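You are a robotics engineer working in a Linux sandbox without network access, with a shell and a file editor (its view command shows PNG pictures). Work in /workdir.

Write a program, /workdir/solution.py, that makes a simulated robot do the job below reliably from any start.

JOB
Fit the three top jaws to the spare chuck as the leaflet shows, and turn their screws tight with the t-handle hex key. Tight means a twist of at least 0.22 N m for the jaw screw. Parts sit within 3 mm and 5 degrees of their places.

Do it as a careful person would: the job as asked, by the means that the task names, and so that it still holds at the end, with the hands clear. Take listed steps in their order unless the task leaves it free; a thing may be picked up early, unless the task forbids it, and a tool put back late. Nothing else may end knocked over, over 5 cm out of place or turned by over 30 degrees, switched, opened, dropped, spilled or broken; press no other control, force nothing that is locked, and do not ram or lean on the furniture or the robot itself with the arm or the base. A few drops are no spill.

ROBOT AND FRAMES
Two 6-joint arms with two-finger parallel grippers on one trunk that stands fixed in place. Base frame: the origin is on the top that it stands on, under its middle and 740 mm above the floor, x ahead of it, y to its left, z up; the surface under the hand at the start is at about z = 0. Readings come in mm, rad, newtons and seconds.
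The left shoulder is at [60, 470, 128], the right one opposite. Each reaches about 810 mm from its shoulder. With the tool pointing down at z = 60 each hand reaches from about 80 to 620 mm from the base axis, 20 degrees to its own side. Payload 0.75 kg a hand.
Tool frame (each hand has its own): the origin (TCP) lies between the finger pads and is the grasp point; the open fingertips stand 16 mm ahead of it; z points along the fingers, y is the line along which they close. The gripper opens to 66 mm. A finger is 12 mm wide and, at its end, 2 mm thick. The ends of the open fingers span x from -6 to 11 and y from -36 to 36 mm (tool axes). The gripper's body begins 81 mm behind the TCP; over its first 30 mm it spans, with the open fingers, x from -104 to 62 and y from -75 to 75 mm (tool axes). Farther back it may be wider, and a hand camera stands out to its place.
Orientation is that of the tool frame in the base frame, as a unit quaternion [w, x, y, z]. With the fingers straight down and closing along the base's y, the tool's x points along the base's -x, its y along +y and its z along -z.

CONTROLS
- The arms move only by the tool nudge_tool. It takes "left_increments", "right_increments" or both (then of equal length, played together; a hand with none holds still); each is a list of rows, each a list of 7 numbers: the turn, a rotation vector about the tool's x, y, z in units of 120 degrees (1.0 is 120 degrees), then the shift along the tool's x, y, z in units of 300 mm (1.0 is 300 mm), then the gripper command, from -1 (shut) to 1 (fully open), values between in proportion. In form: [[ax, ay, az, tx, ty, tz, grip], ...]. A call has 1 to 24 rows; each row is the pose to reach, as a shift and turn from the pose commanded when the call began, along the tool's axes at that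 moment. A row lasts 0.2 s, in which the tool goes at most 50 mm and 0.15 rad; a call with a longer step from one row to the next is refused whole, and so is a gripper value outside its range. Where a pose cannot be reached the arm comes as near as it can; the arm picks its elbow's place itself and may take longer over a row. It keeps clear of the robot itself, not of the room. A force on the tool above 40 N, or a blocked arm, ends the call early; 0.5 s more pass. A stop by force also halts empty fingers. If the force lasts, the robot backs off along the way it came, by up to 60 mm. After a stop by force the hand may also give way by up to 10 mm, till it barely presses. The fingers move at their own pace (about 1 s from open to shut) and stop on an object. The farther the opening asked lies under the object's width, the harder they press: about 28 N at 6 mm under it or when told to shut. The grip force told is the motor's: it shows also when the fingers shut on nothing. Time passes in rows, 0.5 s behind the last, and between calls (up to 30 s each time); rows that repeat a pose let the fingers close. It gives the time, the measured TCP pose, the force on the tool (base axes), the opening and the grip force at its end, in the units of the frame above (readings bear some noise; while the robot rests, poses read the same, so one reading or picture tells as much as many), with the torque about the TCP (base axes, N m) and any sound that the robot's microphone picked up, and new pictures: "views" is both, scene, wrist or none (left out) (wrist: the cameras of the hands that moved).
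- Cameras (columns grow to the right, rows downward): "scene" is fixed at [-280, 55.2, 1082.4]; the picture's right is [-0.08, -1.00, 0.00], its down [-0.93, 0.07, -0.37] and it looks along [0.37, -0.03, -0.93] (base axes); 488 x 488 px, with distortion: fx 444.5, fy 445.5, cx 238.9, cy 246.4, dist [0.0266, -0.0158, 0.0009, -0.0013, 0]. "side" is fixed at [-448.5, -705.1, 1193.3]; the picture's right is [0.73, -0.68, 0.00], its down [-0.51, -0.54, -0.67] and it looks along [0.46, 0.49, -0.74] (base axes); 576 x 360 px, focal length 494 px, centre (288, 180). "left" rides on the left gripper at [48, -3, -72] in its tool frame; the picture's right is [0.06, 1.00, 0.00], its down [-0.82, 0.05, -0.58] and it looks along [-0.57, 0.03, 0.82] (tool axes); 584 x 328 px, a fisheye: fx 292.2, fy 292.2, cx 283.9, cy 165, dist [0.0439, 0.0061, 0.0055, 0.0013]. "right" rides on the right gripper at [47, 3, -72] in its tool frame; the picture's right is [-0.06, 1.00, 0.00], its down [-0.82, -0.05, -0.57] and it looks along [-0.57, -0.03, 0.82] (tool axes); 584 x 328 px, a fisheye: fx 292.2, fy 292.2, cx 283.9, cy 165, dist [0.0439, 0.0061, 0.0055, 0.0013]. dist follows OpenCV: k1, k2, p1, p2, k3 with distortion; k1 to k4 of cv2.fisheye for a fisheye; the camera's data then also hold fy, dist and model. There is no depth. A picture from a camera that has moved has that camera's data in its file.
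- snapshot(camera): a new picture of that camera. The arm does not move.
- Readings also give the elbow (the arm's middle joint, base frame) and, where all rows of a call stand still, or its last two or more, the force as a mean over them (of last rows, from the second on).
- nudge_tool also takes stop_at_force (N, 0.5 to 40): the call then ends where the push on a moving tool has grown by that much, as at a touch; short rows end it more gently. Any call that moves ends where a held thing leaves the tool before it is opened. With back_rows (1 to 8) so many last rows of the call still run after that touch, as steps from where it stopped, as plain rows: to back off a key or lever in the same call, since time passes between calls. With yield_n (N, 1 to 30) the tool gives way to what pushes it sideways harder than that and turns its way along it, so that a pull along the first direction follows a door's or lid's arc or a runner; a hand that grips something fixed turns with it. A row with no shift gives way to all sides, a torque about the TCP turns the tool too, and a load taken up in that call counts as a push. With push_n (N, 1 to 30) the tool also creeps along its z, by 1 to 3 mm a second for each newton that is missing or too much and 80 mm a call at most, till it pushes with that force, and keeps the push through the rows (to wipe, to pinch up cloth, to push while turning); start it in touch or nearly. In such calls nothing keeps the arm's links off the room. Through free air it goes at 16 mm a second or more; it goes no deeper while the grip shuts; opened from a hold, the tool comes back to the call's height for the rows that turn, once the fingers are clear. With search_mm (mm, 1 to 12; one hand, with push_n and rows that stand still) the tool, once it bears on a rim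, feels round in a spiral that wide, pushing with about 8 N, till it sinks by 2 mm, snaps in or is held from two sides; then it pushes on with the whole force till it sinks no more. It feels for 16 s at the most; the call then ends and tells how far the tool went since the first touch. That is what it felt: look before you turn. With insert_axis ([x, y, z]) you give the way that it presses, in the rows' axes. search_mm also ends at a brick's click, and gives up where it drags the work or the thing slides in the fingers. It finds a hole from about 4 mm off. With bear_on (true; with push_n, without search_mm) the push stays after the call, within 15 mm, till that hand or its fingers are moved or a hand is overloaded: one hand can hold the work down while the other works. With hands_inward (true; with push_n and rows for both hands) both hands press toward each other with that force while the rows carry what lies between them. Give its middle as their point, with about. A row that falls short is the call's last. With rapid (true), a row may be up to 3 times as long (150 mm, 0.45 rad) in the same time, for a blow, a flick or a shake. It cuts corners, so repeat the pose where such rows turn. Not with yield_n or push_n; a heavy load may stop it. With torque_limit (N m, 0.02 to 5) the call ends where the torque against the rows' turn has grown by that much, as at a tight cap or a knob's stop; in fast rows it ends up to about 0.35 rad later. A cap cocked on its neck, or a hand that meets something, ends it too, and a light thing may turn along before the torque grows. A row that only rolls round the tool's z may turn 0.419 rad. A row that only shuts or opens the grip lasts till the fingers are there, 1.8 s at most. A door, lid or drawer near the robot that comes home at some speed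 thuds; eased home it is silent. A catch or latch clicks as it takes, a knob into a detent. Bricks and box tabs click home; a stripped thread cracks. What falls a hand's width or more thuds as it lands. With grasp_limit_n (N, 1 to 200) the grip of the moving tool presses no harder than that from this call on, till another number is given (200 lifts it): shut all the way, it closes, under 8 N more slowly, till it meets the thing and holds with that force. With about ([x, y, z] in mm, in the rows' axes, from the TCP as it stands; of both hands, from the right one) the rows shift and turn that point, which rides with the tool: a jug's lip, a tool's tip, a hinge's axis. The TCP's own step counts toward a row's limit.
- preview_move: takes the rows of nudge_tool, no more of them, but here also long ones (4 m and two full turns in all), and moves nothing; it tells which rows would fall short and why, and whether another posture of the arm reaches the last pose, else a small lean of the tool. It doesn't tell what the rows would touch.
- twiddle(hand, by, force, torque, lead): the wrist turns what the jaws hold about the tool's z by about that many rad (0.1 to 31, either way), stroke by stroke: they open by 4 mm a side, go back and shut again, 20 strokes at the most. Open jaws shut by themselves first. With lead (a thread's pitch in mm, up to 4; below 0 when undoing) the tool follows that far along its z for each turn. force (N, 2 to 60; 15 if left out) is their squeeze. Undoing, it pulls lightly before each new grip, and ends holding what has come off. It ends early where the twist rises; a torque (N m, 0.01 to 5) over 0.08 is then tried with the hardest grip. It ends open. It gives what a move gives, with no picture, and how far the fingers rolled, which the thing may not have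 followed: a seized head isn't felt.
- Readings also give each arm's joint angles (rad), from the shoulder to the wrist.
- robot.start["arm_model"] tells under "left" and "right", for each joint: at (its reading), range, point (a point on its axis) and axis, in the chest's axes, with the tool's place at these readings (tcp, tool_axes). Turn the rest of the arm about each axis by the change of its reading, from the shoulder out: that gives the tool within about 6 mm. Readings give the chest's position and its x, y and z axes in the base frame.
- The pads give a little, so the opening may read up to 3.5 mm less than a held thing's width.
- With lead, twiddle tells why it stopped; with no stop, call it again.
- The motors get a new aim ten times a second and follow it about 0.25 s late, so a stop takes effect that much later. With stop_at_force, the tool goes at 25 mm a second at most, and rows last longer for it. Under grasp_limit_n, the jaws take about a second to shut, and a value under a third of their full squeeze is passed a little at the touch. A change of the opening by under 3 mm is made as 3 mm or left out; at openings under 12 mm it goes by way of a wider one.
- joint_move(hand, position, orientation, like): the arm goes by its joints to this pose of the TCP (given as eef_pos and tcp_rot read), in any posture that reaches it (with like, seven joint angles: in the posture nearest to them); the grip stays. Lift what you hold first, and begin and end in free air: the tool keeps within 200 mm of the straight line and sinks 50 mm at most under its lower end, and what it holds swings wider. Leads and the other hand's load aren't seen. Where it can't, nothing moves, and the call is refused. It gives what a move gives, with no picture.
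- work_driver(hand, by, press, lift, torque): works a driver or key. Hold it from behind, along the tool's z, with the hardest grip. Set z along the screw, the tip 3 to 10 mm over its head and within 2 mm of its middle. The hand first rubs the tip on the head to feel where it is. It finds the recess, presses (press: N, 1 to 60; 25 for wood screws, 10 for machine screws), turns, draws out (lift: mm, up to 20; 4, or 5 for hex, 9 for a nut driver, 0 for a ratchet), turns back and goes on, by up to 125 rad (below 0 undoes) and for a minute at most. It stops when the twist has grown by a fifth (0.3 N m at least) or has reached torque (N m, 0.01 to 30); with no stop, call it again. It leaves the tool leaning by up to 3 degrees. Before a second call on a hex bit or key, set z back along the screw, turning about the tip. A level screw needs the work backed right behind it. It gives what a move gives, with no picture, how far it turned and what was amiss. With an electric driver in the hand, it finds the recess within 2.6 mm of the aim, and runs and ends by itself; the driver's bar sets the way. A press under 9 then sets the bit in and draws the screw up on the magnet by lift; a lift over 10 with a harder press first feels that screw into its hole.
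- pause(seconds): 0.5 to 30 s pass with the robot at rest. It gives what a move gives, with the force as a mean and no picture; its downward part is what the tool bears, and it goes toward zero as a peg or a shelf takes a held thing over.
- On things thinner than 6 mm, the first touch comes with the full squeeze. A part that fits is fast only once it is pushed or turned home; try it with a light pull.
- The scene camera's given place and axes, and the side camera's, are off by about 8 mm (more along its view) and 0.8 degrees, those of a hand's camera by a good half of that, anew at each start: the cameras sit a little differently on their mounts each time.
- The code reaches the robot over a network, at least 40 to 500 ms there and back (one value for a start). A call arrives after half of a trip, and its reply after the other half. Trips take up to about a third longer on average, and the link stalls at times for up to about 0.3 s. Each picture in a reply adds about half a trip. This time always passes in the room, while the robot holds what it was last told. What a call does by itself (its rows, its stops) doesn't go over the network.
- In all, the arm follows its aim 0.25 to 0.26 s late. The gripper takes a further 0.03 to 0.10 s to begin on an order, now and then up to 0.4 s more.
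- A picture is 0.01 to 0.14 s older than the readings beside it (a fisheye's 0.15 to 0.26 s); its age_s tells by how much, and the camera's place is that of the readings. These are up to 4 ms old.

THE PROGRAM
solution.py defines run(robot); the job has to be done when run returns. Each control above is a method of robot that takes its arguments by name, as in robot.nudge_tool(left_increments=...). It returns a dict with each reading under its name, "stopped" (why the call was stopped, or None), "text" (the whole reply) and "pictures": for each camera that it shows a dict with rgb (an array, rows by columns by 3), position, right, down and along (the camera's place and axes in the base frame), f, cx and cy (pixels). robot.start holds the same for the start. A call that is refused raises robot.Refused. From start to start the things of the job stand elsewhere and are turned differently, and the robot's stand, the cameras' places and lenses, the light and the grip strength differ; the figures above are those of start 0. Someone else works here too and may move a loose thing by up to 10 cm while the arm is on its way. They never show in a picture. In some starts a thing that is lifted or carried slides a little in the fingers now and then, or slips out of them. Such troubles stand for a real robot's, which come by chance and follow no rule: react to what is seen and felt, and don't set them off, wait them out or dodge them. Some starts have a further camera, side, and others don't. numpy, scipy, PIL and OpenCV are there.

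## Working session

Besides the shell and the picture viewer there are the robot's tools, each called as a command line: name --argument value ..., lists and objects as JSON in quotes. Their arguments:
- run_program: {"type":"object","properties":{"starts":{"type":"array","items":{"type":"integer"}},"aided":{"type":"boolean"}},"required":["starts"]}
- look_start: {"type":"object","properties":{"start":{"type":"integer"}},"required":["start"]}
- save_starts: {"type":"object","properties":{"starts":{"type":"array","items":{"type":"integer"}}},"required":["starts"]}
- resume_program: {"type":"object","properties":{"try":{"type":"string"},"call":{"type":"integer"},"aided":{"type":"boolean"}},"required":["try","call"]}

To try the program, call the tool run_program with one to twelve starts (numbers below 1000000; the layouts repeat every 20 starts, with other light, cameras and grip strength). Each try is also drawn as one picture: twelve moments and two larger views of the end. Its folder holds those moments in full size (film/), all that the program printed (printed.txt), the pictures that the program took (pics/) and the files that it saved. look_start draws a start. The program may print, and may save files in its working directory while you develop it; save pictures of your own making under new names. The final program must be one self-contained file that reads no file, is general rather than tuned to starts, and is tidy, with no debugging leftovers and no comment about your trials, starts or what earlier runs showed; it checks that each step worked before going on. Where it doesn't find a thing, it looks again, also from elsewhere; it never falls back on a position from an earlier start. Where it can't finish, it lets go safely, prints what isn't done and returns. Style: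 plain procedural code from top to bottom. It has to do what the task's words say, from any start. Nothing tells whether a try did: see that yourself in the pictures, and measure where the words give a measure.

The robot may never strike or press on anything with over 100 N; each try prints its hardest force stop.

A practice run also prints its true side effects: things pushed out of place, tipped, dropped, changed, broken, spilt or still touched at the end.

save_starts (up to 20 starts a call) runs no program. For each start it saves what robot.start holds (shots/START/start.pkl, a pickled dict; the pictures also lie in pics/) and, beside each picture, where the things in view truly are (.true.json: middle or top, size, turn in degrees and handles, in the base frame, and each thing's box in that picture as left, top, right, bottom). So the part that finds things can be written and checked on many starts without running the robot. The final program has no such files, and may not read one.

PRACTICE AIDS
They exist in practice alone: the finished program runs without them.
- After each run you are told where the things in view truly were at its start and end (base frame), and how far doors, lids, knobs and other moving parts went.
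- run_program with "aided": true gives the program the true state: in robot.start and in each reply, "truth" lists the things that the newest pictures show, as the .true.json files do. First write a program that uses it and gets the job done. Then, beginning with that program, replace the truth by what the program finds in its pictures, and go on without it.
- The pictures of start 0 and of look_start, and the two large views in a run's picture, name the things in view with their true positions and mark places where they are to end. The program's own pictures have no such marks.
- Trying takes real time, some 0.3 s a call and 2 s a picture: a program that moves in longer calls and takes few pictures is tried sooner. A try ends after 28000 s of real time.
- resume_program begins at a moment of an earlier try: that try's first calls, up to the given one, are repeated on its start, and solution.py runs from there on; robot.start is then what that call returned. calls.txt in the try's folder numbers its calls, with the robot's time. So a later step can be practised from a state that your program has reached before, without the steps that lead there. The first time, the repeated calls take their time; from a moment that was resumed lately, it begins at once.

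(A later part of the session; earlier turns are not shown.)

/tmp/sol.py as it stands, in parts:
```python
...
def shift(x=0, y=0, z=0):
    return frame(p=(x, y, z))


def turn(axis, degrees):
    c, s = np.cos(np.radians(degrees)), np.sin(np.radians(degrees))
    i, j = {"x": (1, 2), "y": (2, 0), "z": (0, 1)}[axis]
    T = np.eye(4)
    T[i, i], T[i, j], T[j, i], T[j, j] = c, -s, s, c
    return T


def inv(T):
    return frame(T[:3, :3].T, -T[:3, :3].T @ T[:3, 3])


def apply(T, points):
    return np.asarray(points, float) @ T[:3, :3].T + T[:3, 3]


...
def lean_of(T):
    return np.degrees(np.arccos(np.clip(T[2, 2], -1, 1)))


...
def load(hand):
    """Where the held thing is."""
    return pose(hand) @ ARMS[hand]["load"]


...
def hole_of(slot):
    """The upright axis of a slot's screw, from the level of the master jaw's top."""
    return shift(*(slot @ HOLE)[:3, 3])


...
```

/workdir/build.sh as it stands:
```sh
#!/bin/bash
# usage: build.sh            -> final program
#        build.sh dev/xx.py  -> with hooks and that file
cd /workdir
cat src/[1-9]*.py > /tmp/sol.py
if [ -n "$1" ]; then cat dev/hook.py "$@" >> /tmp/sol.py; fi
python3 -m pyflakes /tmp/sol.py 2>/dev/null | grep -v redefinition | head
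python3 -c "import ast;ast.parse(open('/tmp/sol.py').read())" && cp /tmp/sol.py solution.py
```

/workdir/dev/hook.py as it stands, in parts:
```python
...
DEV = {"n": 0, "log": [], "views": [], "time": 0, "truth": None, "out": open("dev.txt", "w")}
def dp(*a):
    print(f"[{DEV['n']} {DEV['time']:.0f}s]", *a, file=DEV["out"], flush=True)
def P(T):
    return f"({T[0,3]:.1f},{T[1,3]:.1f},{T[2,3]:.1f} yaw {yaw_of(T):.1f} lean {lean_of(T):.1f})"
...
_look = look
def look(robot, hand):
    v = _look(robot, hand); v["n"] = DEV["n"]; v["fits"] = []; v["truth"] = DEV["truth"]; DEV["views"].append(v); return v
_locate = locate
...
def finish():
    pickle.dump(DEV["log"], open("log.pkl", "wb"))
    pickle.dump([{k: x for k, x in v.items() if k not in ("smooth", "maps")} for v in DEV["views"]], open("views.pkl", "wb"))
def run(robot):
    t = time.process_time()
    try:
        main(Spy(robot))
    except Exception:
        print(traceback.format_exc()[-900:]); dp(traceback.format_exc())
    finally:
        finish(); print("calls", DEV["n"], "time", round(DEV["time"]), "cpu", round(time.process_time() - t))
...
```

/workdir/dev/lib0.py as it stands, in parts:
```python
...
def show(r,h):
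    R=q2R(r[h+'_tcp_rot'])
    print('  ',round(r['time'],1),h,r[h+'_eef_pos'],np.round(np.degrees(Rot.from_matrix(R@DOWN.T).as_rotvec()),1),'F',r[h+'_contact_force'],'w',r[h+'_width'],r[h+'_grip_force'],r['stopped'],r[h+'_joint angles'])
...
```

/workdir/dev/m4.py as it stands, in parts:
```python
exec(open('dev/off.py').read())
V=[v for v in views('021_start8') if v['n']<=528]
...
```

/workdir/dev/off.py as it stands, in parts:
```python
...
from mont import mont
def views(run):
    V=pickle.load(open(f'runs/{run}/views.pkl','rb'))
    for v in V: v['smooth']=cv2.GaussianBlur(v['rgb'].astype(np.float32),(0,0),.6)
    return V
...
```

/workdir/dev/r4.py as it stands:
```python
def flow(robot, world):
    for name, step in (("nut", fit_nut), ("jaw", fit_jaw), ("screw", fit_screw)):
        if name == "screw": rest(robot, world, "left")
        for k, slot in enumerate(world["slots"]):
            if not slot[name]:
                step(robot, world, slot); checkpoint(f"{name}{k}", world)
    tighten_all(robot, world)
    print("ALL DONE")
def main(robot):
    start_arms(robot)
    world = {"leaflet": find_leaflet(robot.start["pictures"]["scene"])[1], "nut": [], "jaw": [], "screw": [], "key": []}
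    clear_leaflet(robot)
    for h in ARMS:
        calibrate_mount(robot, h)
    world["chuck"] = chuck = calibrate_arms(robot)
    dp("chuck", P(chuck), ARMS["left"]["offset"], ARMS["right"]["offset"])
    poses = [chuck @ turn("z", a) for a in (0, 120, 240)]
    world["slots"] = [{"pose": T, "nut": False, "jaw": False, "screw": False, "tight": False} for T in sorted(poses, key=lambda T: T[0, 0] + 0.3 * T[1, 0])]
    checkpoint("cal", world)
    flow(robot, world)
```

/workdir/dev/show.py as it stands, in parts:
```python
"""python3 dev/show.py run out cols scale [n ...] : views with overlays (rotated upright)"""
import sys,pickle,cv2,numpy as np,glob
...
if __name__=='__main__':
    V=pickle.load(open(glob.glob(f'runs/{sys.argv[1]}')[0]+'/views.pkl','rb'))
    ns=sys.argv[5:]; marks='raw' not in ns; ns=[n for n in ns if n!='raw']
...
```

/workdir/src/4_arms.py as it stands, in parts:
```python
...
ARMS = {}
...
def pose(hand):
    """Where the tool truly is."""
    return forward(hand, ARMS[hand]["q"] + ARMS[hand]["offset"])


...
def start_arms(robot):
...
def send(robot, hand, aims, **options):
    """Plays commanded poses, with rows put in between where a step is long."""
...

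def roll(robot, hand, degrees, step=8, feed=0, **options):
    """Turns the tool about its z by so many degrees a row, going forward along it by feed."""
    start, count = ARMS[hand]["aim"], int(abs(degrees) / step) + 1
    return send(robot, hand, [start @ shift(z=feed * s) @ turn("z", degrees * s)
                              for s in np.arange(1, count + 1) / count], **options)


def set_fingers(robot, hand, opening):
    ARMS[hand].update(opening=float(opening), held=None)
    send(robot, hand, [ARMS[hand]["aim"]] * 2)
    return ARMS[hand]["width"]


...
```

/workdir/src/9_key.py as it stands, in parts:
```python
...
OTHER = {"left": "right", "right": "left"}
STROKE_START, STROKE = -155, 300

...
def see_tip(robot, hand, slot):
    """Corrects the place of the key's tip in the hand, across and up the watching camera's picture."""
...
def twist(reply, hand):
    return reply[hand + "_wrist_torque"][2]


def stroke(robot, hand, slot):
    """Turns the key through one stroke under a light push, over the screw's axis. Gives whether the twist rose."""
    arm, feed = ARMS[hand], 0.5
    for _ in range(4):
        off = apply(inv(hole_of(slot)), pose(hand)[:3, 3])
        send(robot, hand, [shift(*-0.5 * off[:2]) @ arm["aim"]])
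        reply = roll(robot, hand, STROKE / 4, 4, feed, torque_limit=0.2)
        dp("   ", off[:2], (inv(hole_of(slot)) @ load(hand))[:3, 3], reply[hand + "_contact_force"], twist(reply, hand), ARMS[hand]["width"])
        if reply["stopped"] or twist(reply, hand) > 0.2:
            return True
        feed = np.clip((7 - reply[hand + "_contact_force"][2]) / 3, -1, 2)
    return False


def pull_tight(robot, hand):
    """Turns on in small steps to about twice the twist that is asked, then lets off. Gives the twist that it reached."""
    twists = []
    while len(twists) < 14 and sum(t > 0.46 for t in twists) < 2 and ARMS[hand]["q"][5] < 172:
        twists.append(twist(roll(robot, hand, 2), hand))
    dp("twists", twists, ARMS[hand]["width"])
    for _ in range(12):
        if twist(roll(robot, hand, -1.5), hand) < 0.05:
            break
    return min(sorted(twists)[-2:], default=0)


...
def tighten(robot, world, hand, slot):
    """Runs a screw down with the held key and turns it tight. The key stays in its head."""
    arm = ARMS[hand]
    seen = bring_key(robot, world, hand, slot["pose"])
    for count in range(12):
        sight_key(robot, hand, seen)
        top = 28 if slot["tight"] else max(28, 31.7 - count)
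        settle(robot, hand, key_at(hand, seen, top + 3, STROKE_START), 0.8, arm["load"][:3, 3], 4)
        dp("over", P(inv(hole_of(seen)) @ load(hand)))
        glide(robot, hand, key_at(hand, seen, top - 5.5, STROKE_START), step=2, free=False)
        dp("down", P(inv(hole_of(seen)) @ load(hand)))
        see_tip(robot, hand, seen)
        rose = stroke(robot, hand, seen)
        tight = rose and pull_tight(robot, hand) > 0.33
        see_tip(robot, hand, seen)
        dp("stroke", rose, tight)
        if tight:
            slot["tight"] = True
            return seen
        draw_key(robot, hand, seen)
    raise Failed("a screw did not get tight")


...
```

```bash
cd /workdir; for d in runs/*; do echo "$d $(stat -c %y $d/solution.py | cut -c9-19) $(stat -c %y $d/film.png | cut -c9-19) $(stat -c %w $d | cut -c9-19) $(tail -1 $d/printed.txt | cut -c1-60)"; done; nproc; ps aux --sort=-%cpu | head -5 | cut -c1-200; df -h . | tail -1
```

```text
runs/002_start16   29 16:29:35 
runs/003_start0 29 16:30:13 01 00:00:00 29 16:30:13    35.6 right [297.3, -349.9, 246.2] [-0.2  0.5  0. ] F [-3.
runs/004_start8 29 16:33:35 01 00:00:00 29 16:33:35    230.2 left [562.3, 221.1, 264.0] [ 22.6 -14.7 -76.8] F [-
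runs/005_start8 29 16:37:54 01 00:00:00 29 16:37:54    385.6 left [4.1, 236.3, 139.5] [  2.1  -0.1 -18.2] F [0.7
runs/006_start8 29 16:43:45 01 00:00:00 29 16:43:45    155.4 left [200.3, 60.3, 225.1] [  0.3   0.5 -90.3] F [-1
runs/007_start0 29 16:54:55 01 00:00:00 29 16:54:55 refused right [165, 0, 220] it found no way there; nothing m
runs/007_start14 29 16:54:55 01 00:00:00 29 16:54:55 refused right [165, 0, 220] it found no way there; nothing m
runs/007_start2 29 16:54:54 01 00:00:00 29 16:54:54 refused right [165, 0, 220] it found no way there; nothing m
runs/007_start5 29 16:54:55 01 00:00:00 29 16:54:55 refused right [165, 0, 220] it found no way there; nothing m
runs/008_start11 29 17:00:39 01 00:00:00 29 17:00:39 A nut ..... ....X A jaw ...... A keyL .........XXX A keyR ..
runs/008_start14 29 17:00:22 01 00:00:00 29 17:00:22 A nut ..... XX.XX A jaw ...... A keyL .........XXX A keyR X.
runs/008_start2 29 17:00:23 01 00:00:00 29 17:00:23 A nut ..... ..... A jaw ...... A keyL .........XXX A keyR XX
runs/008_start4 29 17:00:24 01 00:00:00 29 17:00:24 A nut XX... XXX.. A jaw ...... A keyL .........XXX A keyR ..
runs/008_start6 29 17:00:24 01 00:00:00 29 17:00:24 A nut XX... XXX.. A jaw ...... A keyL .........XXX A keyR ..
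runs/009_start0 29 17:05:52 01 00:00:00 29 17:05:52 calls 68 time 116 cpu 10
runs/009_start8 29 17:05:51 01 00:00:00 29 17:05:51 calls 68 time 120 cpu 11
runs/010_start0 29 17:11:03 01 00:00:00 29 17:11:03 calls 144 time 203 cpu 20
runs/010_start8 29 17:11:03 01 00:00:00 29 17:11:03 calls 132 time 196 cpu 14
runs/011_start8 29 17:14:26 01 00:00:00 29 17:14:26 calls 141 time 207 cpu 0
runs/012_start0 29 17:18:00 01 00:00:00 29 17:18:00 calls 162 time 237 cpu 10
runs/012_start8 29 17:18:00 01 00:00:00 29 17:18:00 calls 969 time 1217 cpu 127
runs/013_start0 29 17:35:11 01 00:00:00 29 17:35:11 calls 269 time 574 cpu 1
runs/013_start8 29 17:35:10 01 00:00:00 29 17:35:10 calls 269 time 580 cpu 1
runs/014_start11 29 17:40:33 01 00:00:00 29 17:40:33 calls 158 time 207 cpu 5
runs/014_start14 29 17:40:33 01 00:00:00 29 17:40:33 calls 159 time 265 cpu 7
runs/014_start17 29 17:40:33 01 00:00:00 29 17:40:33 calls 154 time 221 cpu 5
runs/014_start2 29 17:40:33 01 00:00:00 29 17:40:33 calls 168 time 282 cpu 10
runs/014_start23 29 17:40:40 01 00:00:00 29 17:40:40 calls 168 time 247 cpu 6
runs/014_start5 29 17:40:40 01 00:00:00 29 17:40:40 calls 156 time 264 cpu 5
runs/015_start0 29 17:46:01 01 00:00:00 29 17:46:01 calls 231 time 335 cpu 12
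runs/015_start8 29 17:46:01 01 00:00:00 29 17:46:01 calls 190 time 283 cpu 12
runs/016_start8 29 17:53:54 01 00:00:00 29 17:53:54 calls 366 time 544 cpu 3
runs/017_start8 29 18:08:07 01 00:00:00 29 18:08:07 calls 481 time 689 cpu 4
runs/018_start8 29 18:14:31 01 00:00:00 29 18:14:31 calls 519 time 761 cpu 1
runs/019_start8 29 18:18:39 01 00:00:00 29 18:18:39 calls 539 time 767 cpu 0
runs/020_start8 29 18:20:34 01 00:00:00 29 18:20:34 calls 577 time 929 cpu 0
runs/021_start8 29 18:25:36 01 00:00:00 29 18:25:36 calls 601 time 932 cpu 1
runs/022_start8 29 18:33:37 01 00:00:00 29 18:33:37 calls 670 time 1226 cpu 1
runs/023_start8 29 18:53:56 01 00:00:00 29 18:53:56 calls 620 time 951 cpu 2
runs/024_start8 29 19:00:11 01 00:00:00 29 19:00:11 calls 1183 time 1860 cpu 21
2
USER       PID %CPU %MEM    VSZ   RSS TTY      STAT START   TIME COMMAND
agent     4719  5.0  0.0   5776  3060 ?        S    19:42   0:00 bash /dev/fd/3
root         1  0.3  0.3  65312 13492 ?        S<Ll 16:18   0:39 /process_api --firecracker-init --addr 0.0.0.0:2024 --max-ws-buffer-size 32768 --block-local-connections --log-vsock-port 5002 --contro
root      4450  0.1  0.0      0     0 ?        I    18:52   0:05 [kdamond.0]
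/dev/vda        252G  3.0G   79G   4% /stat: cannot statx 'runs/002_start16/solution.py': No such file or directory
stat: cannot statx 'runs/002_start16/film.png': No such file or directory
tail: cannot open 'runs/002_start16/printed.txt' for reading: No such file or directory
```

```bash
cd /workdir; python3 - <<'EOF'
s=open('src/9_key.py').read()
s=s.replace("STROKE_START, STROKE = -155, 300","STROKE_START, STROKE = -160, 307")
a=s.index('def stroke('); b=s.index('def pull_tight(')
s=s[:a]+'''def stroke(robot, hand, slot):
    """Turns the key through one stroke under a light push, over the screw's axis. Gives whether the twist rose."""
    for step in (5, 7, 7, 7):
        off = apply(inv(hole_of(slot)), pose(hand)[:3, 3])
        reply = roll(robot, hand, STROKE / 4, step, (*-0.5 * off[:2], 0), torque_limit=0.2, push_n=PUSH)
        dp("   ", off[:2], (inv(hole_of(slot)) @ load(hand))[:3, 3], reply[hand + "_contact_force"], twist(reply, hand), ARMS[hand]["width"], round(180 - lean_of(pose(hand)), 1))
        if reply["stopped"] or twist(reply, hand) > 0.2:
            return True
    return False


'''+s[b:]
s=s.replace('''top - 5.5, STROKE_START), step=2, free=False)
        dp("down", P(inv(hole_of(seen)) @ load(hand)))
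        see_tip(robot, hand, seen)
''','''top - 4, STROKE_START), step=2, free=False)
        dp("down", P(inv(hole_of(seen)) @ load(hand)))
''')
open('src/9_key.py','w').write(s)
s=open('src/4_arms.py').read()
a=s.index('def roll('); b=s.index('def set_fingers(')
s=s[:a]+'''def roll(robot, hand, degrees, step=8, drift=(0, 0, 0), **options):
    """Turns the tool about its z by so many degrees a row, while it drifts along the base's axes."""
    start, count = ARMS[hand]["aim"], int(abs(degrees) / step) + 1
    return send(robot, hand, [shift(*np.multiply(drift, s)) @ start @ turn("z", degrees * s)
                              for s in np.arange(1, count + 1) / count], **options)


'''+s[b:]
open('src/4_arms.py','w').write(s)
s=open('dev/hook.py').read()
s=s.replace('''    v = _look(robot, hand); v["n"] = DEV["n"]; v["fits"] = []; v["truth"] = DEV["truth"]; DEV["views"].append(v); return v''',
'''    flush_views(3)
    v = _look(robot, hand); v["n"] = DEV["n"]; v["fits"] = []; v["truth"] = DEV["truth"]; DEV["views"].append(v); return v
VIEWS = open("views.pkl", "wb")
def flush_views(keep):
    while len(DEV["views"]) > keep:
        v = {k: x for k, x in DEV["views"].pop(0).items() if k not in ("smooth", "maps")}
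        pickle.dump(v, VIEWS); VIEWS.flush()''')
s=s.replace('''    pickle.dump([{k: x for k, x in v.items() if k not in ("smooth", "maps")} for v in DEV["views"]], open("views.pkl", "wb"))''','''    flush_views(0)''')
s=s.replace('''print(traceback.format_exc()[-900:])''','''print(traceback.format_exc()[-330:])''')
open('dev/hook.py','w').write(s)
open('dev/load.py','w').write('''import pickle,glob
def load_views(run):
    f=open(glob.glob(f'runs/{run}')[0]+'/views.pkl','rb'); V=[]
    while True:
        try: v=pickle.load(f)
        except EOFError: return V
        V+= v if isinstance(v,list) else [v]
''')
s=open('dev/show.py').read()
s=s.replace("""V=pickle.load(open(glob.glob(f'runs/{sys.argv[1]}')[0]+'/views.pkl','rb'))""","from load import load_views; V=load_views(sys.argv[1])")
open('dev/show.py','w').write(s)
s=open('dev/off.py').read()
s=s.replace("""def views(run):
    V=pickle.load(open(f'runs/{run}/views.pkl','rb'))
""","""from load import load_views
def views(run,a=0,b=99999):
    V=[v for v in load_views(run) if a<=v['n']<=b]
""")
open('dev/off.py','w').write(s)
s=open('dev/r4.py').read()
s=s.replace('''def main(robot):
    start_arms(robot)
''','''def main(robot):
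    global PUSH
    PUSH = (1, 3)[int(robot.start["left_eef_pos"][0] * 10) % 2]; dp("PUSH", PUSH)
    start_arms(robot)
''')
open('dev/r4.py','w').write(s)
EOF
./build.sh dev/r4.py
```

```text
(no output)
```

run_program --starts '[0,1,2,3,4,5,6,7,11,14]'

```text
start 0: the program ran to its end; ended at 253 s after 164 calls; force stops 0; side effects: t nut is still touched; picture: runs/025_start0/film.png
truly, at the start (base frame, mm): t-nut middle [34.0, 176.0, 9.0], turned -36.0 degrees; top jaw middle [206.0, 184.0, 20.0], turned -16.0 degrees; t-nut middle [174.0, 255.0, 9.0], turned -34.0 degrees; top jaw middle [112.0, 175.0, 20.0], turned 20.0 degrees; t-nut middle [177.0, 342.0, 9.0], turned -16.0 degrees; top jaw middle [243.0, 339.0, 20.0], turned -35.0 degrees; jaw screw middle [50.0, -195.0, 21.0], turned -90.0 degrees; jaw screw middle [50.0, -240.0, 21.0], turned -90.0 degrees; jaw screw middle [50.0, -285.0, 21.0], turned -90.0 degrees; t-handle hex key middle [180.0, -250.0, 57.0], turned -90.0 degrees; leaflet middle [463.0, -22.0, 133.0], turned -101.0 degrees
truly, at the end (base frame, mm): t-nut middle [54.0, 1.0, 70.0], turned 176.0 degrees; top jaw middle [206.0, 184.0, 20.0], turned -16.0 degrees; t-nut middle [174.0, 255.0, 9.0], turned -34.0 degrees; top jaw middle [112.0, 175.0, 20.0], turned 20.0 degrees; t-nut middle [177.0, 342.0, 9.0], turned -16.0 degrees; top jaw middle [243.0, 339.0, 20.0], turned -35.0 degrees; jaw screw middle [50.0, -195.0, 21.0], turned -90.0 degrees; jaw screw middle [50.0, -240.0, 21.0], turned -90.0 degrees; jaw screw middle [50.0, -285.0, 21.0], turned -90.0 degrees; t-handle hex key middle [180.0, -250.0, 57.0], turned -90.0 degrees; leaflet middle [463.0, -22.0, 133.0], turned -101.0 degrees
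   ~~~~^^^^^^^^^^^^
  File "solution.py", line 1559, in main
    flow(robot, world)
    ~~~~^^^^^^^^^^^^^^
  File "solution.py", line 1543, in flow
    step(robot, world, slot); checkpoint(f"{name}{k}", world)
    ~~~~^^^^^^^^^^^^^^^^^^^^
  File "solution.py", line 1155, in fit_nut
    raise Failed("nut")
<run_path>.Failed: nut

calls 164 time 252 cpu 10

start 1: the program ran to its end; ended at 1629 s after 1060 calls; force stops 0; side effects: none; picture: runs/025_start1/film.png
truly, at the start (base frame, mm): t-nut middle [140.0, 180.0, 9.0], turned -10.0 degrees; top jaw middle [211.0, 131.0, 20.0], turned 40.0 degrees; t-nut middle [137.0, 237.0, 9.0], turned -30.0 degrees; top jaw middle [260.0, 246.0, 20.0], turned 22.0 degrees; t-nut middle [1.0, 196.0, 9.0], turned 4.0 degrees; top jaw middle [185.0, 309.0, 20.0], turned -3.0 degrees; jaw screw middle [50.0, -195.0, 21.0], turned -90.0 degrees; jaw screw middle [50.0, -240.0, 21.0], turned -90.0 degrees; jaw screw middle [50.0, -285.0, 21.0], turned -90.0 degrees; leaflet middle [388.0, -63.0, 133.0], turned -90.0 degrees; t-handle hex key middle [180.0, -250.0, 57.0], turned -90.0 degrees
truly, at the end (base frame, mm): t-nut middle [194.0, -60.0, 73.0], turned -61.0 degrees; top jaw middle [187.0, 47.0, 98.0], turned 60.0 degrees; t-nut middle [195.0, 60.0, 72.0], turned -120.0 degrees; top jaw middle [186.0, -47.0, 98.0], turned -59.0 degrees; t-nut middle [90.0, 0.0, 72.0], turned -2.0 degrees; top jaw middle [106.0, 0.0, 98.0], turned 179.0 degrees; jaw screw middle [90.0, 0.0, 91.0], turned 26.0 degrees; jaw screw middle [195.0, 60.0, 91.0], turned 29.0 degrees; jaw screw middle [194.0, -60.0, 91.0], turned -61.0 degrees; t-handle hex key middle [178.0, -251.0, 57.0], turned -90.0 degrees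; leaflet middle [388.0, -63.0, 133.0], turned -90.0 degrees
ALL DONE
calls 1060 time 1629 cpu 31

start 2: the program ran to its end; ended at 358 s after 205 calls; force stops 0; side effects: t nut is still touched; picture: runs/025_start2/film.png
truly, at the start (base frame, mm): t-nut middle [-1.0, 161.0, 9.0], turned -19.0 degrees; top jaw middle [284.0, 209.0, 20.0], turned 35.0 degrees; t-nut middle [60.0, 316.0, 9.0], turned 5.0 degrees; top jaw middle [217.0, 333.0, 20.0], turned 31.0 degrees; t-nut middle [56.0, 275.0, 9.0], turned 28.0 degrees; top jaw middle [207.0, 467.0, 20.0], turned 1.0 degrees; jaw screw middle [50.0, -95.0, 21.0], turned -90.0 degrees; jaw screw middle [50.0, -140.0, 21.0], turned -90.0 degrees; jaw screw middle [50.0, -185.0, 21.0], turned -90.0 degrees; t-handle hex key middle [180.0, -150.0, 57.0], turned -90.0 degrees
truly, at the end (base frame, mm): t-nut middle [-31.0, 91.0, 9.0], turned -18.0 degrees; top jaw middle [284.0, 209.0, 20.0], turned 35.0 degrees; t-nut middle [60.0, 316.0, 9.0], turned 5.0 degrees; top jaw middle [217.0, 333.0, 20.0], turned 31.0 degrees; t-nut middle [54.0, 102.0, 70.0], turned -7.0 degrees; top jaw middle [207.0, 467.0, 20.0], turned 1.0 degrees; jaw screw middle [50.0, -95.0, 21.0], turned -90.0 degrees; jaw screw middle [50.0, -140.0, 21.0], turned -90.0 degrees; jaw screw middle [50.0, -185.0, 21.0], turned -90.0 degrees; t-handle hex key middle [180.0, -150.0, 57.0], turned -90.0 degrees; leaflet middle [465.0, 13.0, 133.0], turned -100.0 degrees
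   ~~~~^^^^^^^^^^^^
  File "solution.py", line 1559, in main
    flow(robot, world)
    ~~~~^^^^^^^^^^^^^^
  File "solution.py", line 1543, in flow
    step(robot, world, slot); checkpoint(f"{name}{k}", world)
    ~~~~^^^^^^^^^^^^^^^^^^^^
  File "solution.py", line 1155, in fit_nut
    raise Failed("nut")
<run_path>.Failed: nut

calls 205 time 358 cpu 17

start 3: the program ran to its end; ended at 1501 s after 1092 calls; force stops 0; side effects: jaw key is still touched; picture: runs/025_start3/film.png
truly, at the start (base frame, mm): t-nut middle [160.0, 207.0, 9.0], turned 13.0 degrees; top jaw middle [229.0, 132.0, 20.0], turned -8.0 degrees; t-nut middle [0.0, 224.0, 9.0], turned -16.0 degrees; top jaw middle [142.0, 150.0, 20.0], turned 10.0 degrees; t-nut middle [36.0, 330.0, 9.0], turned 13.0 degrees; top jaw middle [106.0, 296.0, 20.0], turned -4.0 degrees; jaw screw middle [50.0, -195.0, 21.0], turned -90.0 degrees; jaw screw middle [50.0, -240.0, 21.0], turned -90.0 degrees; jaw screw middle [50.0, -285.0, 21.0], turned -90.0 degrees; t-handle hex key middle [180.0, -250.0, 57.0], turned -90.0 degrees
truly, at the end (base frame, mm): t-nut middle [195.0, -60.0, 72.0], turned 119.0 degrees; top jaw middle [186.0, 47.0, 98.0], turned 60.0 degrees; t-nut middle [91.0, 0.0, 72.0], turned 180.0 degrees; top jaw middle [187.0, -47.0, 98.0], turned -61.0 degrees; t-nut middle [194.0, 60.0, 72.0], turned 60.0 degrees; top jaw middle [106.0, 0.0, 98.0], turned 180.0 degrees; jaw screw middle [91.0, 0.0, 91.0], turned 40.0 degrees; jaw screw middle [194.0, 60.0, 91.0], turned -98.0 degrees; jaw screw middle [195.0, -60.0, 91.0], turned 43.0 degrees; t-handle hex key middle [215.0, 52.0, 170.0], turned 178.0 degrees; leaflet middle [404.0, 18.0, 133.0],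 turned -83.0 degrees

  File "solution.py", line 1544, in flow
    tighten_all(robot, world)
    ~~~~~~~~~~~^^^^^^^^^^^^^^
  File "solution.py", line 1458, in tighten_all
    seen = tighten(robot, world, hand, slot)
  File "solution.py", line 1418, in tighten
    raise Failed("a screw did not get tight")
<run_path>.Failed: a screw did not get tight

calls 1092 time 1501 cpu 35

start 4: the program ran to its end; ended at 179 s after 114 calls; force stops 0; side effects: t nut is still touched; t nut does not stay where it was left; picture: runs/025_start4/film.png
truly, at the start (base frame, mm): t-nut middle [127.0, 248.0, 9.0], turned -18.0 degrees; top jaw middle [243.0, 125.0, 20.0], turned -21.0 degrees; t-nut middle [11.0, 133.0, 9.0], turned -11.0 degrees; top jaw middle [208.0, 254.0, 20.0], turned -4.0 degrees; t-nut middle [13.0, 191.0, 9.0], turned -14.0 degrees; top jaw middle [211.0, 198.0, 20.0], turned 13.0 degrees; jaw screw middle [50.0, -195.0, 21.0], turned -90.0 degrees; jaw screw middle [50.0, -240.0, 21.0], turned -90.0 degrees; jaw screw middle [50.0, -285.0, 21.0], turned -90.0 degrees; leaflet middle [441.0, -109.0, 133.0], turned -95.0 degrees; t-handle hex key middle [180.0, -250.0, 57.0], turned -90.0 degrees
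truly, at the end (base frame, mm): t-nut middle [53.0, -1.0, 83.0], turned 173.0 degrees; top jaw middle [243.0, 125.0, 20.0], turned -21.0 degrees; t-nut middle [11.0, 133.0, 9.0], turned -11.0 degrees; top jaw middle [208.0, 254.0, 20.0], turned -4.0 degrees; t-nut middle [13.0, 191.0, 9.0], turned -14.0 degrees; top jaw middle [211.0, 198.0, 20.0], turned 13.0 degrees; jaw screw middle [50.0, -195.0, 21.0], turned -90.0 degrees; jaw screw middle [50.0, -240.0, 21.0], turned -90.0 degrees; jaw screw middle [50.0, -285.0, 21.0], turned -90.0 degrees; t-handle hex key middle [180.0, -250.0, 57.0], turned -90.0 degrees; leaflet middle [441.0, -109.0, 133.0], turned -95.0 degrees
   ~~~~^^^^^^^^^^^^
  File "solution.py", line 1559, in main
    flow(robot, world)
    ~~~~^^^^^^^^^^^^^^
  File "solution.py", line 1543, in flow
    step(robot, world, slot); checkpoint(f"{name}{k}", world)
    ~~~~^^^^^^^^^^^^^^^^^^^^
  File "solution.py", line 1155, in fit_nut
    raise Failed("nut")
<run_path>.Failed: nut

calls 114 time 178 cpu 9

start 5: the program ran to its end; ended at 1926 s after 1063 calls; force stops 0; side effects: none; picture: runs/025_start5/film.png
truly, at the start (base frame, mm): t-nut middle [85.0, 201.0, 9.0], turned 8.0 degrees; top jaw middle [178.0, 188.0, 20.0], turned 0.0 degrees; t-nut middle [61.0, 160.0, 9.0], turned -19.0 degrees; top jaw middle [159.0, 254.0, 20.0], turned -6.0 degrees; t-nut middle [-2.0, 218.0, 9.0], turned -21.0 degrees; top jaw middle [135.0, 339.0, 20.0], turned -22.0 degrees; jaw screw middle [50.0, -195.0, 21.0], turned -90.0 degrees; jaw screw middle [50.0, -240.0, 21.0], turned -90.0 degrees; jaw screw middle [50.0, -285.0, 21.0], turned -90.0 degrees; leaflet middle [380.0, 65.0, 133.0], turned -81.0 degrees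; t-handle hex key middle [180.0, -250.0, 57.0], turned -90.0 degrees
truly, at the end (base frame, mm): t-nut middle [195.0, -61.0, 72.0], turned 118.0 degrees; top jaw middle [187.0, 47.0, 98.0], turned 60.0 degrees; t-nut middle [194.0, 60.0, 72.0], turned 60.0 degrees; top jaw middle [187.0, -47.0, 98.0], turned -60.0 degrees; t-nut middle [91.0, 0.0, 72.0], turned 178.0 degrees; top jaw middle [106.0, 0.0, 98.0], turned 179.0 degrees; jaw screw middle [194.0, 60.0, 91.0], turned 24.0 degrees; jaw screw middle [195.0, -61.0, 91.0], turned 22.0 degrees; jaw screw middle [91.0, 0.0, 91.0], turned 22.0 degrees; t-handle hex key middle [180.0, -252.0, 57.0], turned -90.0 degrees; leaflet middle [380.0, 65.0, 133.0], turned -81.0 degrees
ALL DONE
calls 1063 time 1925 cpu 31

start 6: the program ran to its end; ended at 148 s after 116 calls; force stops 0; side effects: t nut is still touched; t nut does not stay where it was left; picture: runs/025_start6/film.png
truly, at the start (base frame, mm): t-nut middle [101.0, 152.0, 9.0], turned -14.0 degrees; top jaw middle [222.0, 207.0, 20.0], turned 5.0 degrees; t-nut middle [6.0, 123.0, 9.0], turned 33.0 degrees; top jaw middle [104.0, 213.0, 20.0], turned -3.0 degrees; t-nut middle [32.0, 288.0, 9.0], turned 29.0 degrees; top jaw middle [150.0, 297.0, 20.0], turned 31.0 degrees; jaw screw middle [50.0, -195.0, 21.0], turned -90.0 degrees; jaw screw middle [50.0, -240.0, 21.0], turned -90.0 degrees; jaw screw middle [50.0, -285.0, 21.0], turned -90.0 degrees; leaflet middle [393.0, -113.0, 133.0], turned -91.0 degrees; t-handle hex key middle [180.0, -250.0, 57.0], turned -90.0 degrees
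truly, at the end (base frame, mm): t-nut middle [101.0, 152.0, 9.0], turned -14.0 degrees; top jaw middle [222.0, 207.0, 20.0], turned 5.0 degrees; t-nut middle [53.0, -1.0, 91.0], turned -7.0 degrees; top jaw middle [104.0, 213.0, 20.0], turned -3.0 degrees; t-nut middle [32.0, 288.0, 9.0], turned 29.0 degrees; top jaw middle [150.0, 297.0, 20.0], turned 31.0 degrees; jaw screw middle [50.0, -195.0, 21.0], turned -90.0 degrees; jaw screw middle [50.0, -240.0, 21.0], turned -90.0 degrees; jaw screw middle [50.0, -285.0, 21.0], turned -90.0 degrees; t-handle hex key middle [180.0, -250.0, 57.0], turned -90.0 degrees; leaflet middle [393.0, -113.0, 133.0], turned -91.0 degrees
   ~~~~^^^^^^^^^^^^
  File "solution.py", line 1559, in main
    flow(robot, world)
    ~~~~^^^^^^^^^^^^^^
  File "solution.py", line 1543, in flow
    step(robot, world, slot); checkpoint(f"{name}{k}", world)
    ~~~~^^^^^^^^^^^^^^^^^^^^
  File "solution.py", line 1155, in fit_nut
    raise Failed("nut")
<run_path>.Failed: nut

calls 116 time 148 cpu 10

start 7: the program ran to its end; ended at 216 s after 156 calls; force stops 0; side effects: t nut is still touched; picture: runs/025_start7/film.png
truly, at the start (base frame, mm): t-nut middle [52.0, 157.0, 9.0], turned -2.0 degrees; top jaw middle [286.0, 191.0, 20.0], turned -22.0 degrees; t-nut middle [176.0, 180.0, 9.0], turned 21.0 degrees; top jaw middle [269.0, 258.0, 20.0], turned -15.0 degrees; t-nut middle [79.0, 340.0, 9.0], turned -22.0 degrees; top jaw middle [131.0, 262.0, 20.0], turned 32.0 degrees; jaw screw middle [50.0, -195.0, 21.0], turned -90.0 degrees; jaw screw middle [50.0, -240.0, 21.0], turned -90.0 degrees; jaw screw middle [50.0, -285.0, 21.0], turned -90.0 degrees; leaflet middle [456.0, -94.0, 133.0], turned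 -90.0 degrees; t-handle hex key middle [180.0, -250.0, 57.0], turned -90.0 degrees
truly, at the end (base frame, mm): t-nut middle [55.0, 0.0, 70.0], turned 176.0 degrees; top jaw middle [286.0, 191.0, 20.0], turned -22.0 degrees; t-nut middle [176.0, 180.0, 9.0], turned 21.0 degrees; top jaw middle [269.0, 258.0, 20.0], turned -15.0 degrees; t-nut middle [79.0, 340.0, 9.0], turned -22.0 degrees; top jaw middle [131.0, 262.0, 20.0], turned 32.0 degrees; jaw screw middle [50.0, -195.0, 21.0], turned -90.0 degrees; jaw screw middle [50.0, -240.0, 21.0], turned -90.0 degrees; jaw screw middle [50.0, -285.0, 21.0], turned -90.0 degrees; t-handle hex key middle [180.0, -250.0, 57.0], turned -90.0 degrees; leaflet middle [456.0, -94.0, 133.0], turned -90.0 degrees
   ~~~~^^^^^^^^^^^^
  File "solution.py", line 1559, in main
    flow(robot, world)
    ~~~~^^^^^^^^^^^^^^
  File "solution.py", line 1543, in flow
    step(robot, world, slot); checkpoint(f"{name}{k}", world)
    ~~~~^^^^^^^^^^^^^^^^^^^^
  File "solution.py", line 1155, in fit_nut
    raise Failed("nut")
<run_path>.Failed: nut

calls 156 time 216 cpu 8

start 11: the program ran to its end; ended at 627 s after 566 calls; force stops 0; side effects: none; picture: runs/025_start11/film.png
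truly, at the start (base frame, mm): t-nut middle [32.0, 86.0, 9.0], turned 23.0 degrees; top jaw middle [239.0, 88.0, 20.0], turned 7.0 degrees; t-nut middle [135.0, 244.0, 9.0], turned -15.0 degrees; top jaw middle [176.0, 154.0, 20.0], turned 26.0 degrees; t-nut middle [-5.0, 285.0, 9.0], turned -33.0 degrees; top jaw middle [139.0, 325.0, 20.0], turned -29.0 degrees; jaw screw middle [50.0, -245.0, 21.0], turned -90.0 degrees; jaw screw middle [50.0, -290.0, 21.0], turned -90.0 degrees; jaw screw middle [50.0, -335.0, 21.0], turned -90.0 degrees; leaflet middle [451.0, 41.0, 133.0], turned -102.0 degrees; t-handle hex key middle [180.0, -300.0, 57.0], turned -90.0 degrees
truly, at the end (base frame, mm): t-nut middle [194.0, 10.0, 72.0], turned -120.0 degrees; top jaw middle [187.0, -4.0, 98.0], turned 60.0 degrees; t-nut middle [195.0, -110.0, 72.0], turned -60.0 degrees; top jaw middle [187.0, -95.0, 98.0], turned -60.0 degrees; t-nut middle [91.0, -50.0, 72.0], turned -180.0 degrees; top jaw middle [107.0, -51.0, 98.0], turned -180.0 degrees; jaw screw middle [195.0, -110.0, 95.0], turned -15.0 degrees; jaw screw middle [91.0, -50.0, 95.0], turned 0.0 degrees; jaw screw middle [50.0, -335.0, 21.0], turned -90.0 degrees; t-handle hex key middle [180.0, -300.0, 57.0], turned -90.0 degrees; leaflet middle [451.0, 41.0, 133.0], turned -102.0 degrees
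robot, world)
    ~~~~^^^^^^^^^^^^^^
  File "solution.py", line 1543, in flow
    step(robot, world, slot); checkpoint(f"{name}{k}", world)
    ~~~~^^^^^^^^^^^^^^^^^^^^
  File "solution.py", line 1279, in fit_screw
    raise Failed("a screw could not be stood in its jaw")
<run_path>.Failed: a screw could not be stood in its jaw

calls 566 time 623 cpu 19

start 14: the program ran to its end; ended at 388 s after 223 calls; force stops 0; side effects: none; picture: runs/025_start14/film.png
truly, at the start (base frame, mm): t-nut middle [0.0, 116.0, 9.0], turned 17.0 degrees; top jaw middle [296.0, 223.0, 20.0], turned -19.0 degrees; t-nut middle [-4.0, 181.0, 9.0], turned -18.0 degrees; top jaw middle [271.0, 322.0, 20.0], turned -27.0 degrees; t-nut middle [10.0, 258.0, 9.0], turned 8.0 degrees; top jaw middle [130.0, 335.0, 20.0], turned 8.0 degrees; jaw screw middle [50.0, -145.0, 21.0], turned -90.0 degrees; jaw screw middle [50.0, -190.0, 21.0], turned -90.0 degrees; jaw screw middle [50.0, -235.0, 21.0], turned -90.0 degrees; t-handle hex key middle [180.0, -200.0, 57.0], turned -90.0 degrees; leaflet middle [387.0, -59.0, 133.0], turned -106.0 degrees
truly, at the end (base frame, mm): t-nut middle [-55.0, 94.0, 9.0], turned 22.0 degrees; top jaw middle [296.0, 223.0, 20.0], turned -19.0 degrees; t-nut middle [195.0, -10.0, 72.0], turned -60.0 degrees; top jaw middle [271.0, 322.0, 20.0], turned -27.0 degrees; t-nut middle [91.0, 50.0, 72.0], turned 0.0 degrees; top jaw middle [130.0, 335.0, 20.0], turned 8.0 degrees; jaw screw middle [50.0, -145.0, 21.0], turned -90.0 degrees; jaw screw middle [50.0, -190.0, 21.0], turned -90.0 degrees; jaw screw middle [50.0, -235.0, 21.0], turned -90.0 degrees; t-handle hex key middle [180.0, -200.0, 57.0], turned -90.0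 degrees; leaflet middle [387.0, -59.0, 133.0], turned -106.0 degrees
^^^^^^^^
  File "solution.py", line 591, in glide
    return follow(robot, hand, [joints(hand, start @ exp(v * (k + 1) / count)) for k in range(count)], **options)
  File "solution.py", line 573, in follow
    reply = send(robot, hand, aims, **options)
  File "solution.py", line 547, in send
    raise Slipped
<run_path>.Slipped

calls 223 time 388 cpu 16
```

```bash
cd /workdir; for s in 0 4 6 7; do echo "=== $s"; grep -v "^ \|^Trace" runs/025_start$s/dev.txt | cut -c1-170 | head -50; done
```

```text
=== 0
[0 0s] PUSH 1
[48 83s] chuck (159.1,0.1,78.3 yaw 59.5 lean 0.0) [-0.9 -0.3 -0.   0.5 -1.6  0.2] [ 0.6 -0.2  0.4 -1.4 -0.8 -1.9]
[48 83s] checkpoint cal
[56 83s] nut_grips [33, 38]
[75 112s] choose_grip ('(34.3,176.6,-1.1 yaw 143.9 lean 0.0)', 33, 0)
[90 135s] pick [('(38.1,178.5,-0.5 yaw 143.8 lean 0.0)', 11.4, '(-4.9,-0.0,25.3 yaw -0.2 lean 147.1)')]
[101 155s] corner [-6.7 -3.7 21. ] (-4.0,0.0,25.9 yaw -0.2 lean 146.5) (159.0,1.1,78.5 yaw 179.6 lean 0.0)
[105 158s] corner [-7.2 -3.   6.2] (-4.3,0.1,25.8 yaw -0.0 lean 147.4) (159.2,1.3,78.7 yaw 179.7 lean 0.1)
[107 160s]   settled [-4.  -2.2  4.6]
[108 162s]   touch [ 0.9 -2.9  5.6]
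[109 166s]   drawn [ 0.9 -2.2  2.1]
[113 168s] corner [-4.8 -2.8  2.1] (-4.3,0.4,25.9 yaw 0.6 lean 147.2) (158.7,1.1,78.8 yaw 179.7 lean 0.3)
[115 171s]   settled [-3.7 -1.9  4.2]
[116 173s]   touch [ 1.  -2.   4.4]
[117 176s]   drawn [ 2.7 -0.4  0.5]
[118 180s]   in [ 2.6 -0.5  0.4]
[122 182s] corner [-5.4 -0.8 -0.3] (-4.4,0.1,25.7 yaw 1.1 lean 147.2) (158.8,1.1,78.9 yaw 179.7 lean 0.3)
[124 185s]   settled [-2.9 -1.7  4.2]
[125 187s]   touch [ 1.5 -2.4  4.8]
[126 190s]   drawn [1.6 0.3 0.2]
[127 194s]   in [ 2.8 -0.4  0.2]
[131 197s] corner [-6.4 -0.7 -0.7] (-4.1,0.1,26.0 yaw 1.6 lean 147.1) (158.8,1.0,79.0 yaw 179.7 lean 0.4)
[133 200s]   settled [-3.6 -2.7  5.4]
[134 202s]   touch [ 1.1 -2.7  5.2]
[135 204s]   drawn [ 2.5 -0.5  0.6]
[136 208s]   in [ 2.3 -0.2  0.2]
[140 211s] corner [-6.1 -1.2  0.4] (-4.2,0.0,25.9 yaw 1.9 lean 146.8) (158.7,1.0,79.1 yaw 179.6 lean 0.4)
[142 214s]   settled [-3.4 -2.9  4.8]
[143 216s]   touch [ 1.5 -3.2  4.8]
[144 219s]   drawn [ 1.9 -0.3  0.2]
[145 222s]   in [ 2.5 -0.5  0.3]
[149 225s] corner [-5.2 -0.5 -0. ] (-4.3,-0.1,25.8 yaw 2.0 lean 146.9) (158.9,1.0,79.1 yaw 179.8 lean 0.6)
[151 228s]   settled [-2.1 -2.4  5.1]
[152 230s]   touch [ 1.1 -2.4  5.2]
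[153 233s]   drawn [1.3 0.2 0.3]
[154 236s]   in [ 2.4 -0.2  0.5]
[158 239s] corner [-5.3 -0.5 -0.6] (-4.1,-0.1,25.9 yaw 2.0 lean 146.7) (158.7,0.7,79.2 yaw 179.6 lean 0.6)
[160 242s]   settled [-2.9 -1.6  4. ]
[161 244s]   touch [ 1.1 -2.1  4.7]
[162 247s]   drawn [1.5 0.2 0.1]
[163 251s]   in [ 2.8 -0.2  0.4]
[164 252s] Traceback (most recent call last):
<run_path>.Failed: nut

=== 4
[0 0s] PUSH 1
[55 97s] chuck (154.6,2.5,78.3 yaw -59.8 lean 0.0) [-1.6  0.   0.1  3.8  0.7  0.8] [ 0.5  0.  -0.1  0.3  0.2 -0.7]
[55 97s] checkpoint cal
[63 97s] nut_grips [33, 38]
[87 136s] choose_grip ('(123.9,252.2,-1.2 yaw 161.7 lean 0.0)', 33, 0)
[102 160s] pick [('(123.9,252.7,-0.1 yaw 161.5 lean 0.0)', 11.3, '(-4.7,-0.0,24.9 yaw -0.0 lean 147.9)')]
[110 174s] corner [-6.  -3.1 20.7] (-5.2,-0.0,24.6 yaw -0.2 lean 148.8) (154.6,2.5,78.3 yaw -179.8 lean 0.0)
[114 178s] Traceback (most recent call last):
<run_path>.Failed: nut

=== 6
[0 0s] PUSH 3
[48 73s] chuck (159.6,0.9,78.3 yaw -60.0 lean 0.0) [-1.2  0.5  0.   3.5 -0.7 -2.9] [ 2.1  0.8 -0.7 -3.7 -1.5 -0.1]
[48 73s] checkpoint cal
[56 73s] nut_grips [27, 33, 38]
[92 119s] choose_grip ('(3.7,123.1,-0.6 yaw 33.3 lean 0.0)', 27, 0)
[109 139s] pick [('(4.3,123.7,0.3 yaw 33.1 lean 0.0)', 11.6, '(-7.1,0.1,25.0 yaw -0.0 lean 153.7)')]
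[116 148s] Traceback (most recent call last):
<run_path>.Failed: nut

=== 7
[0 0s] PUSH 1
[48 76s] chuck (159.3,0.3,78.3 yaw -60.3 lean 0.0) [-0.6  0.1 -0.1  1.1 -0.4 -0.5] [ 0.4 -0.1  0.3 -0.6 -0.9 -1.6]
[48 76s] checkpoint cal
[56 76s] nut_grips [33, 38]
[70 92s] choose_grip ('(50.5,156.9,-0.7 yaw 177.0 lean 0.0)', 33, 0)
[84 111s] pick [('(51.9,158.6,0.3 yaw 177.5 lean 0.0)', 11.3, '(-4.9,-0.0,25.7 yaw 0.3 lean 148.3)')]
[92 125s] corner [-6.6 -3.  19.4] (-4.5,-0.0,26.0 yaw 0.4 lean 148.5) (159.3,0.3,78.3 yaw 179.7 lean 0.0)
[96 127s] corner [-6.4 -2.8  5.7] (-4.7,-0.0,25.9 yaw 0.4 lean 148.3) (159.7,0.3,78.0 yaw 179.7 lean 0.0)
[99 130s]   settled [-1.8 -3.   5.1]
[100 132s]   touch [ 2.  -2.6  4.3]
[101 135s]   drawn [ 2.8 -0.2  1.1]
[102 138s]   in [ 3.2 -0.1  0.7]
[106 141s] corner [-5.   0.2 -0.4] (-4.5,0.0,26.0 yaw 0.4 lean 148.1) (160.0,0.5,78.4 yaw 179.8 lean 0.3)
[108 144s]   settled [-4.1 -1.8  4.3]
[109 146s]   touch [ 1.1 -2.5  4.6]
[110 148s]   drawn [2.1 0.2 0.7]
[111 152s]   in [ 3.4 -0.   0.6]
[115 155s] corner [-5.4  0.1  0.4] (-4.5,0.0,26.0 yaw 0.4 lean 148.1) (159.8,0.3,78.6 yaw 179.8 lean 0.4)
[117 157s]   settled [-3.6 -2.   4.1]
[118 159s]   touch [ 1.5 -2.   5.6]
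[119 162s]   drawn [1.6 0.4 0.8]
[120 165s]   in [3.4 0.2 0.6]
[124 168s] corner [-5.3 -0.3  0.5] (-4.4,0.1,25.9 yaw 0.4 lean 147.6) (159.8,0.6,78.8 yaw 179.9 lean 0.5)
[126 170s]   settled [-4.3 -2.9  5.5]
[127 172s]   touch [ 1.4 -2.6  5.1]
[128 175s]   drawn [ 2.5 -0.2  0.8]
[129 178s]   in [ 3.1 -0.2  0.3]
[133 181s] corner [-4.5 -0.8  0.8] (-4.5,0.1,25.9 yaw 0.3 lean 147.7) (159.9,0.6,78.8 yaw 179.9 lean 0.5)
[135 184s]   settled [-3.9 -2.3  3.7]
[136 185s]   touch [ 1.5 -2.5  5.7]
[137 188s]   drawn [ 1.6 -2.4  3.2]
[141 191s] corner [-5.7 -2.9  3. ] (-4.7,0.2,25.7 yaw 0.7 lean 147.9) (159.7,0.5,79.1 yaw 179.9 lean 0.5)
[143 193s]   settled [-3.8 -2.6  5.2]
[144 195s]   touch [ 1.9 -2.5  5. ]
[145 198s]   drawn [2.5 0.1 0.4]
[146 201s]   in [3.4 0.  0.5]
[150 204s] corner [-4.4 -0.2  0.2] (-4.5,0.1,25.9 yaw 0.6 lean 147.6) (159.9,0.3,78.8 yaw 179.8 lean 0.5)
[152 206s]   settled [-3.1 -2.3  5.8]
[153 208s]   touch [ 1.5 -3.   6.2]
[154 211s]   drawn [2.5 0.2 0.8]
[155 214s]   in [2.8 0.1 0.8]
[156 216s] Traceback (most recent call last):
<run_path>.Failed: nut
```

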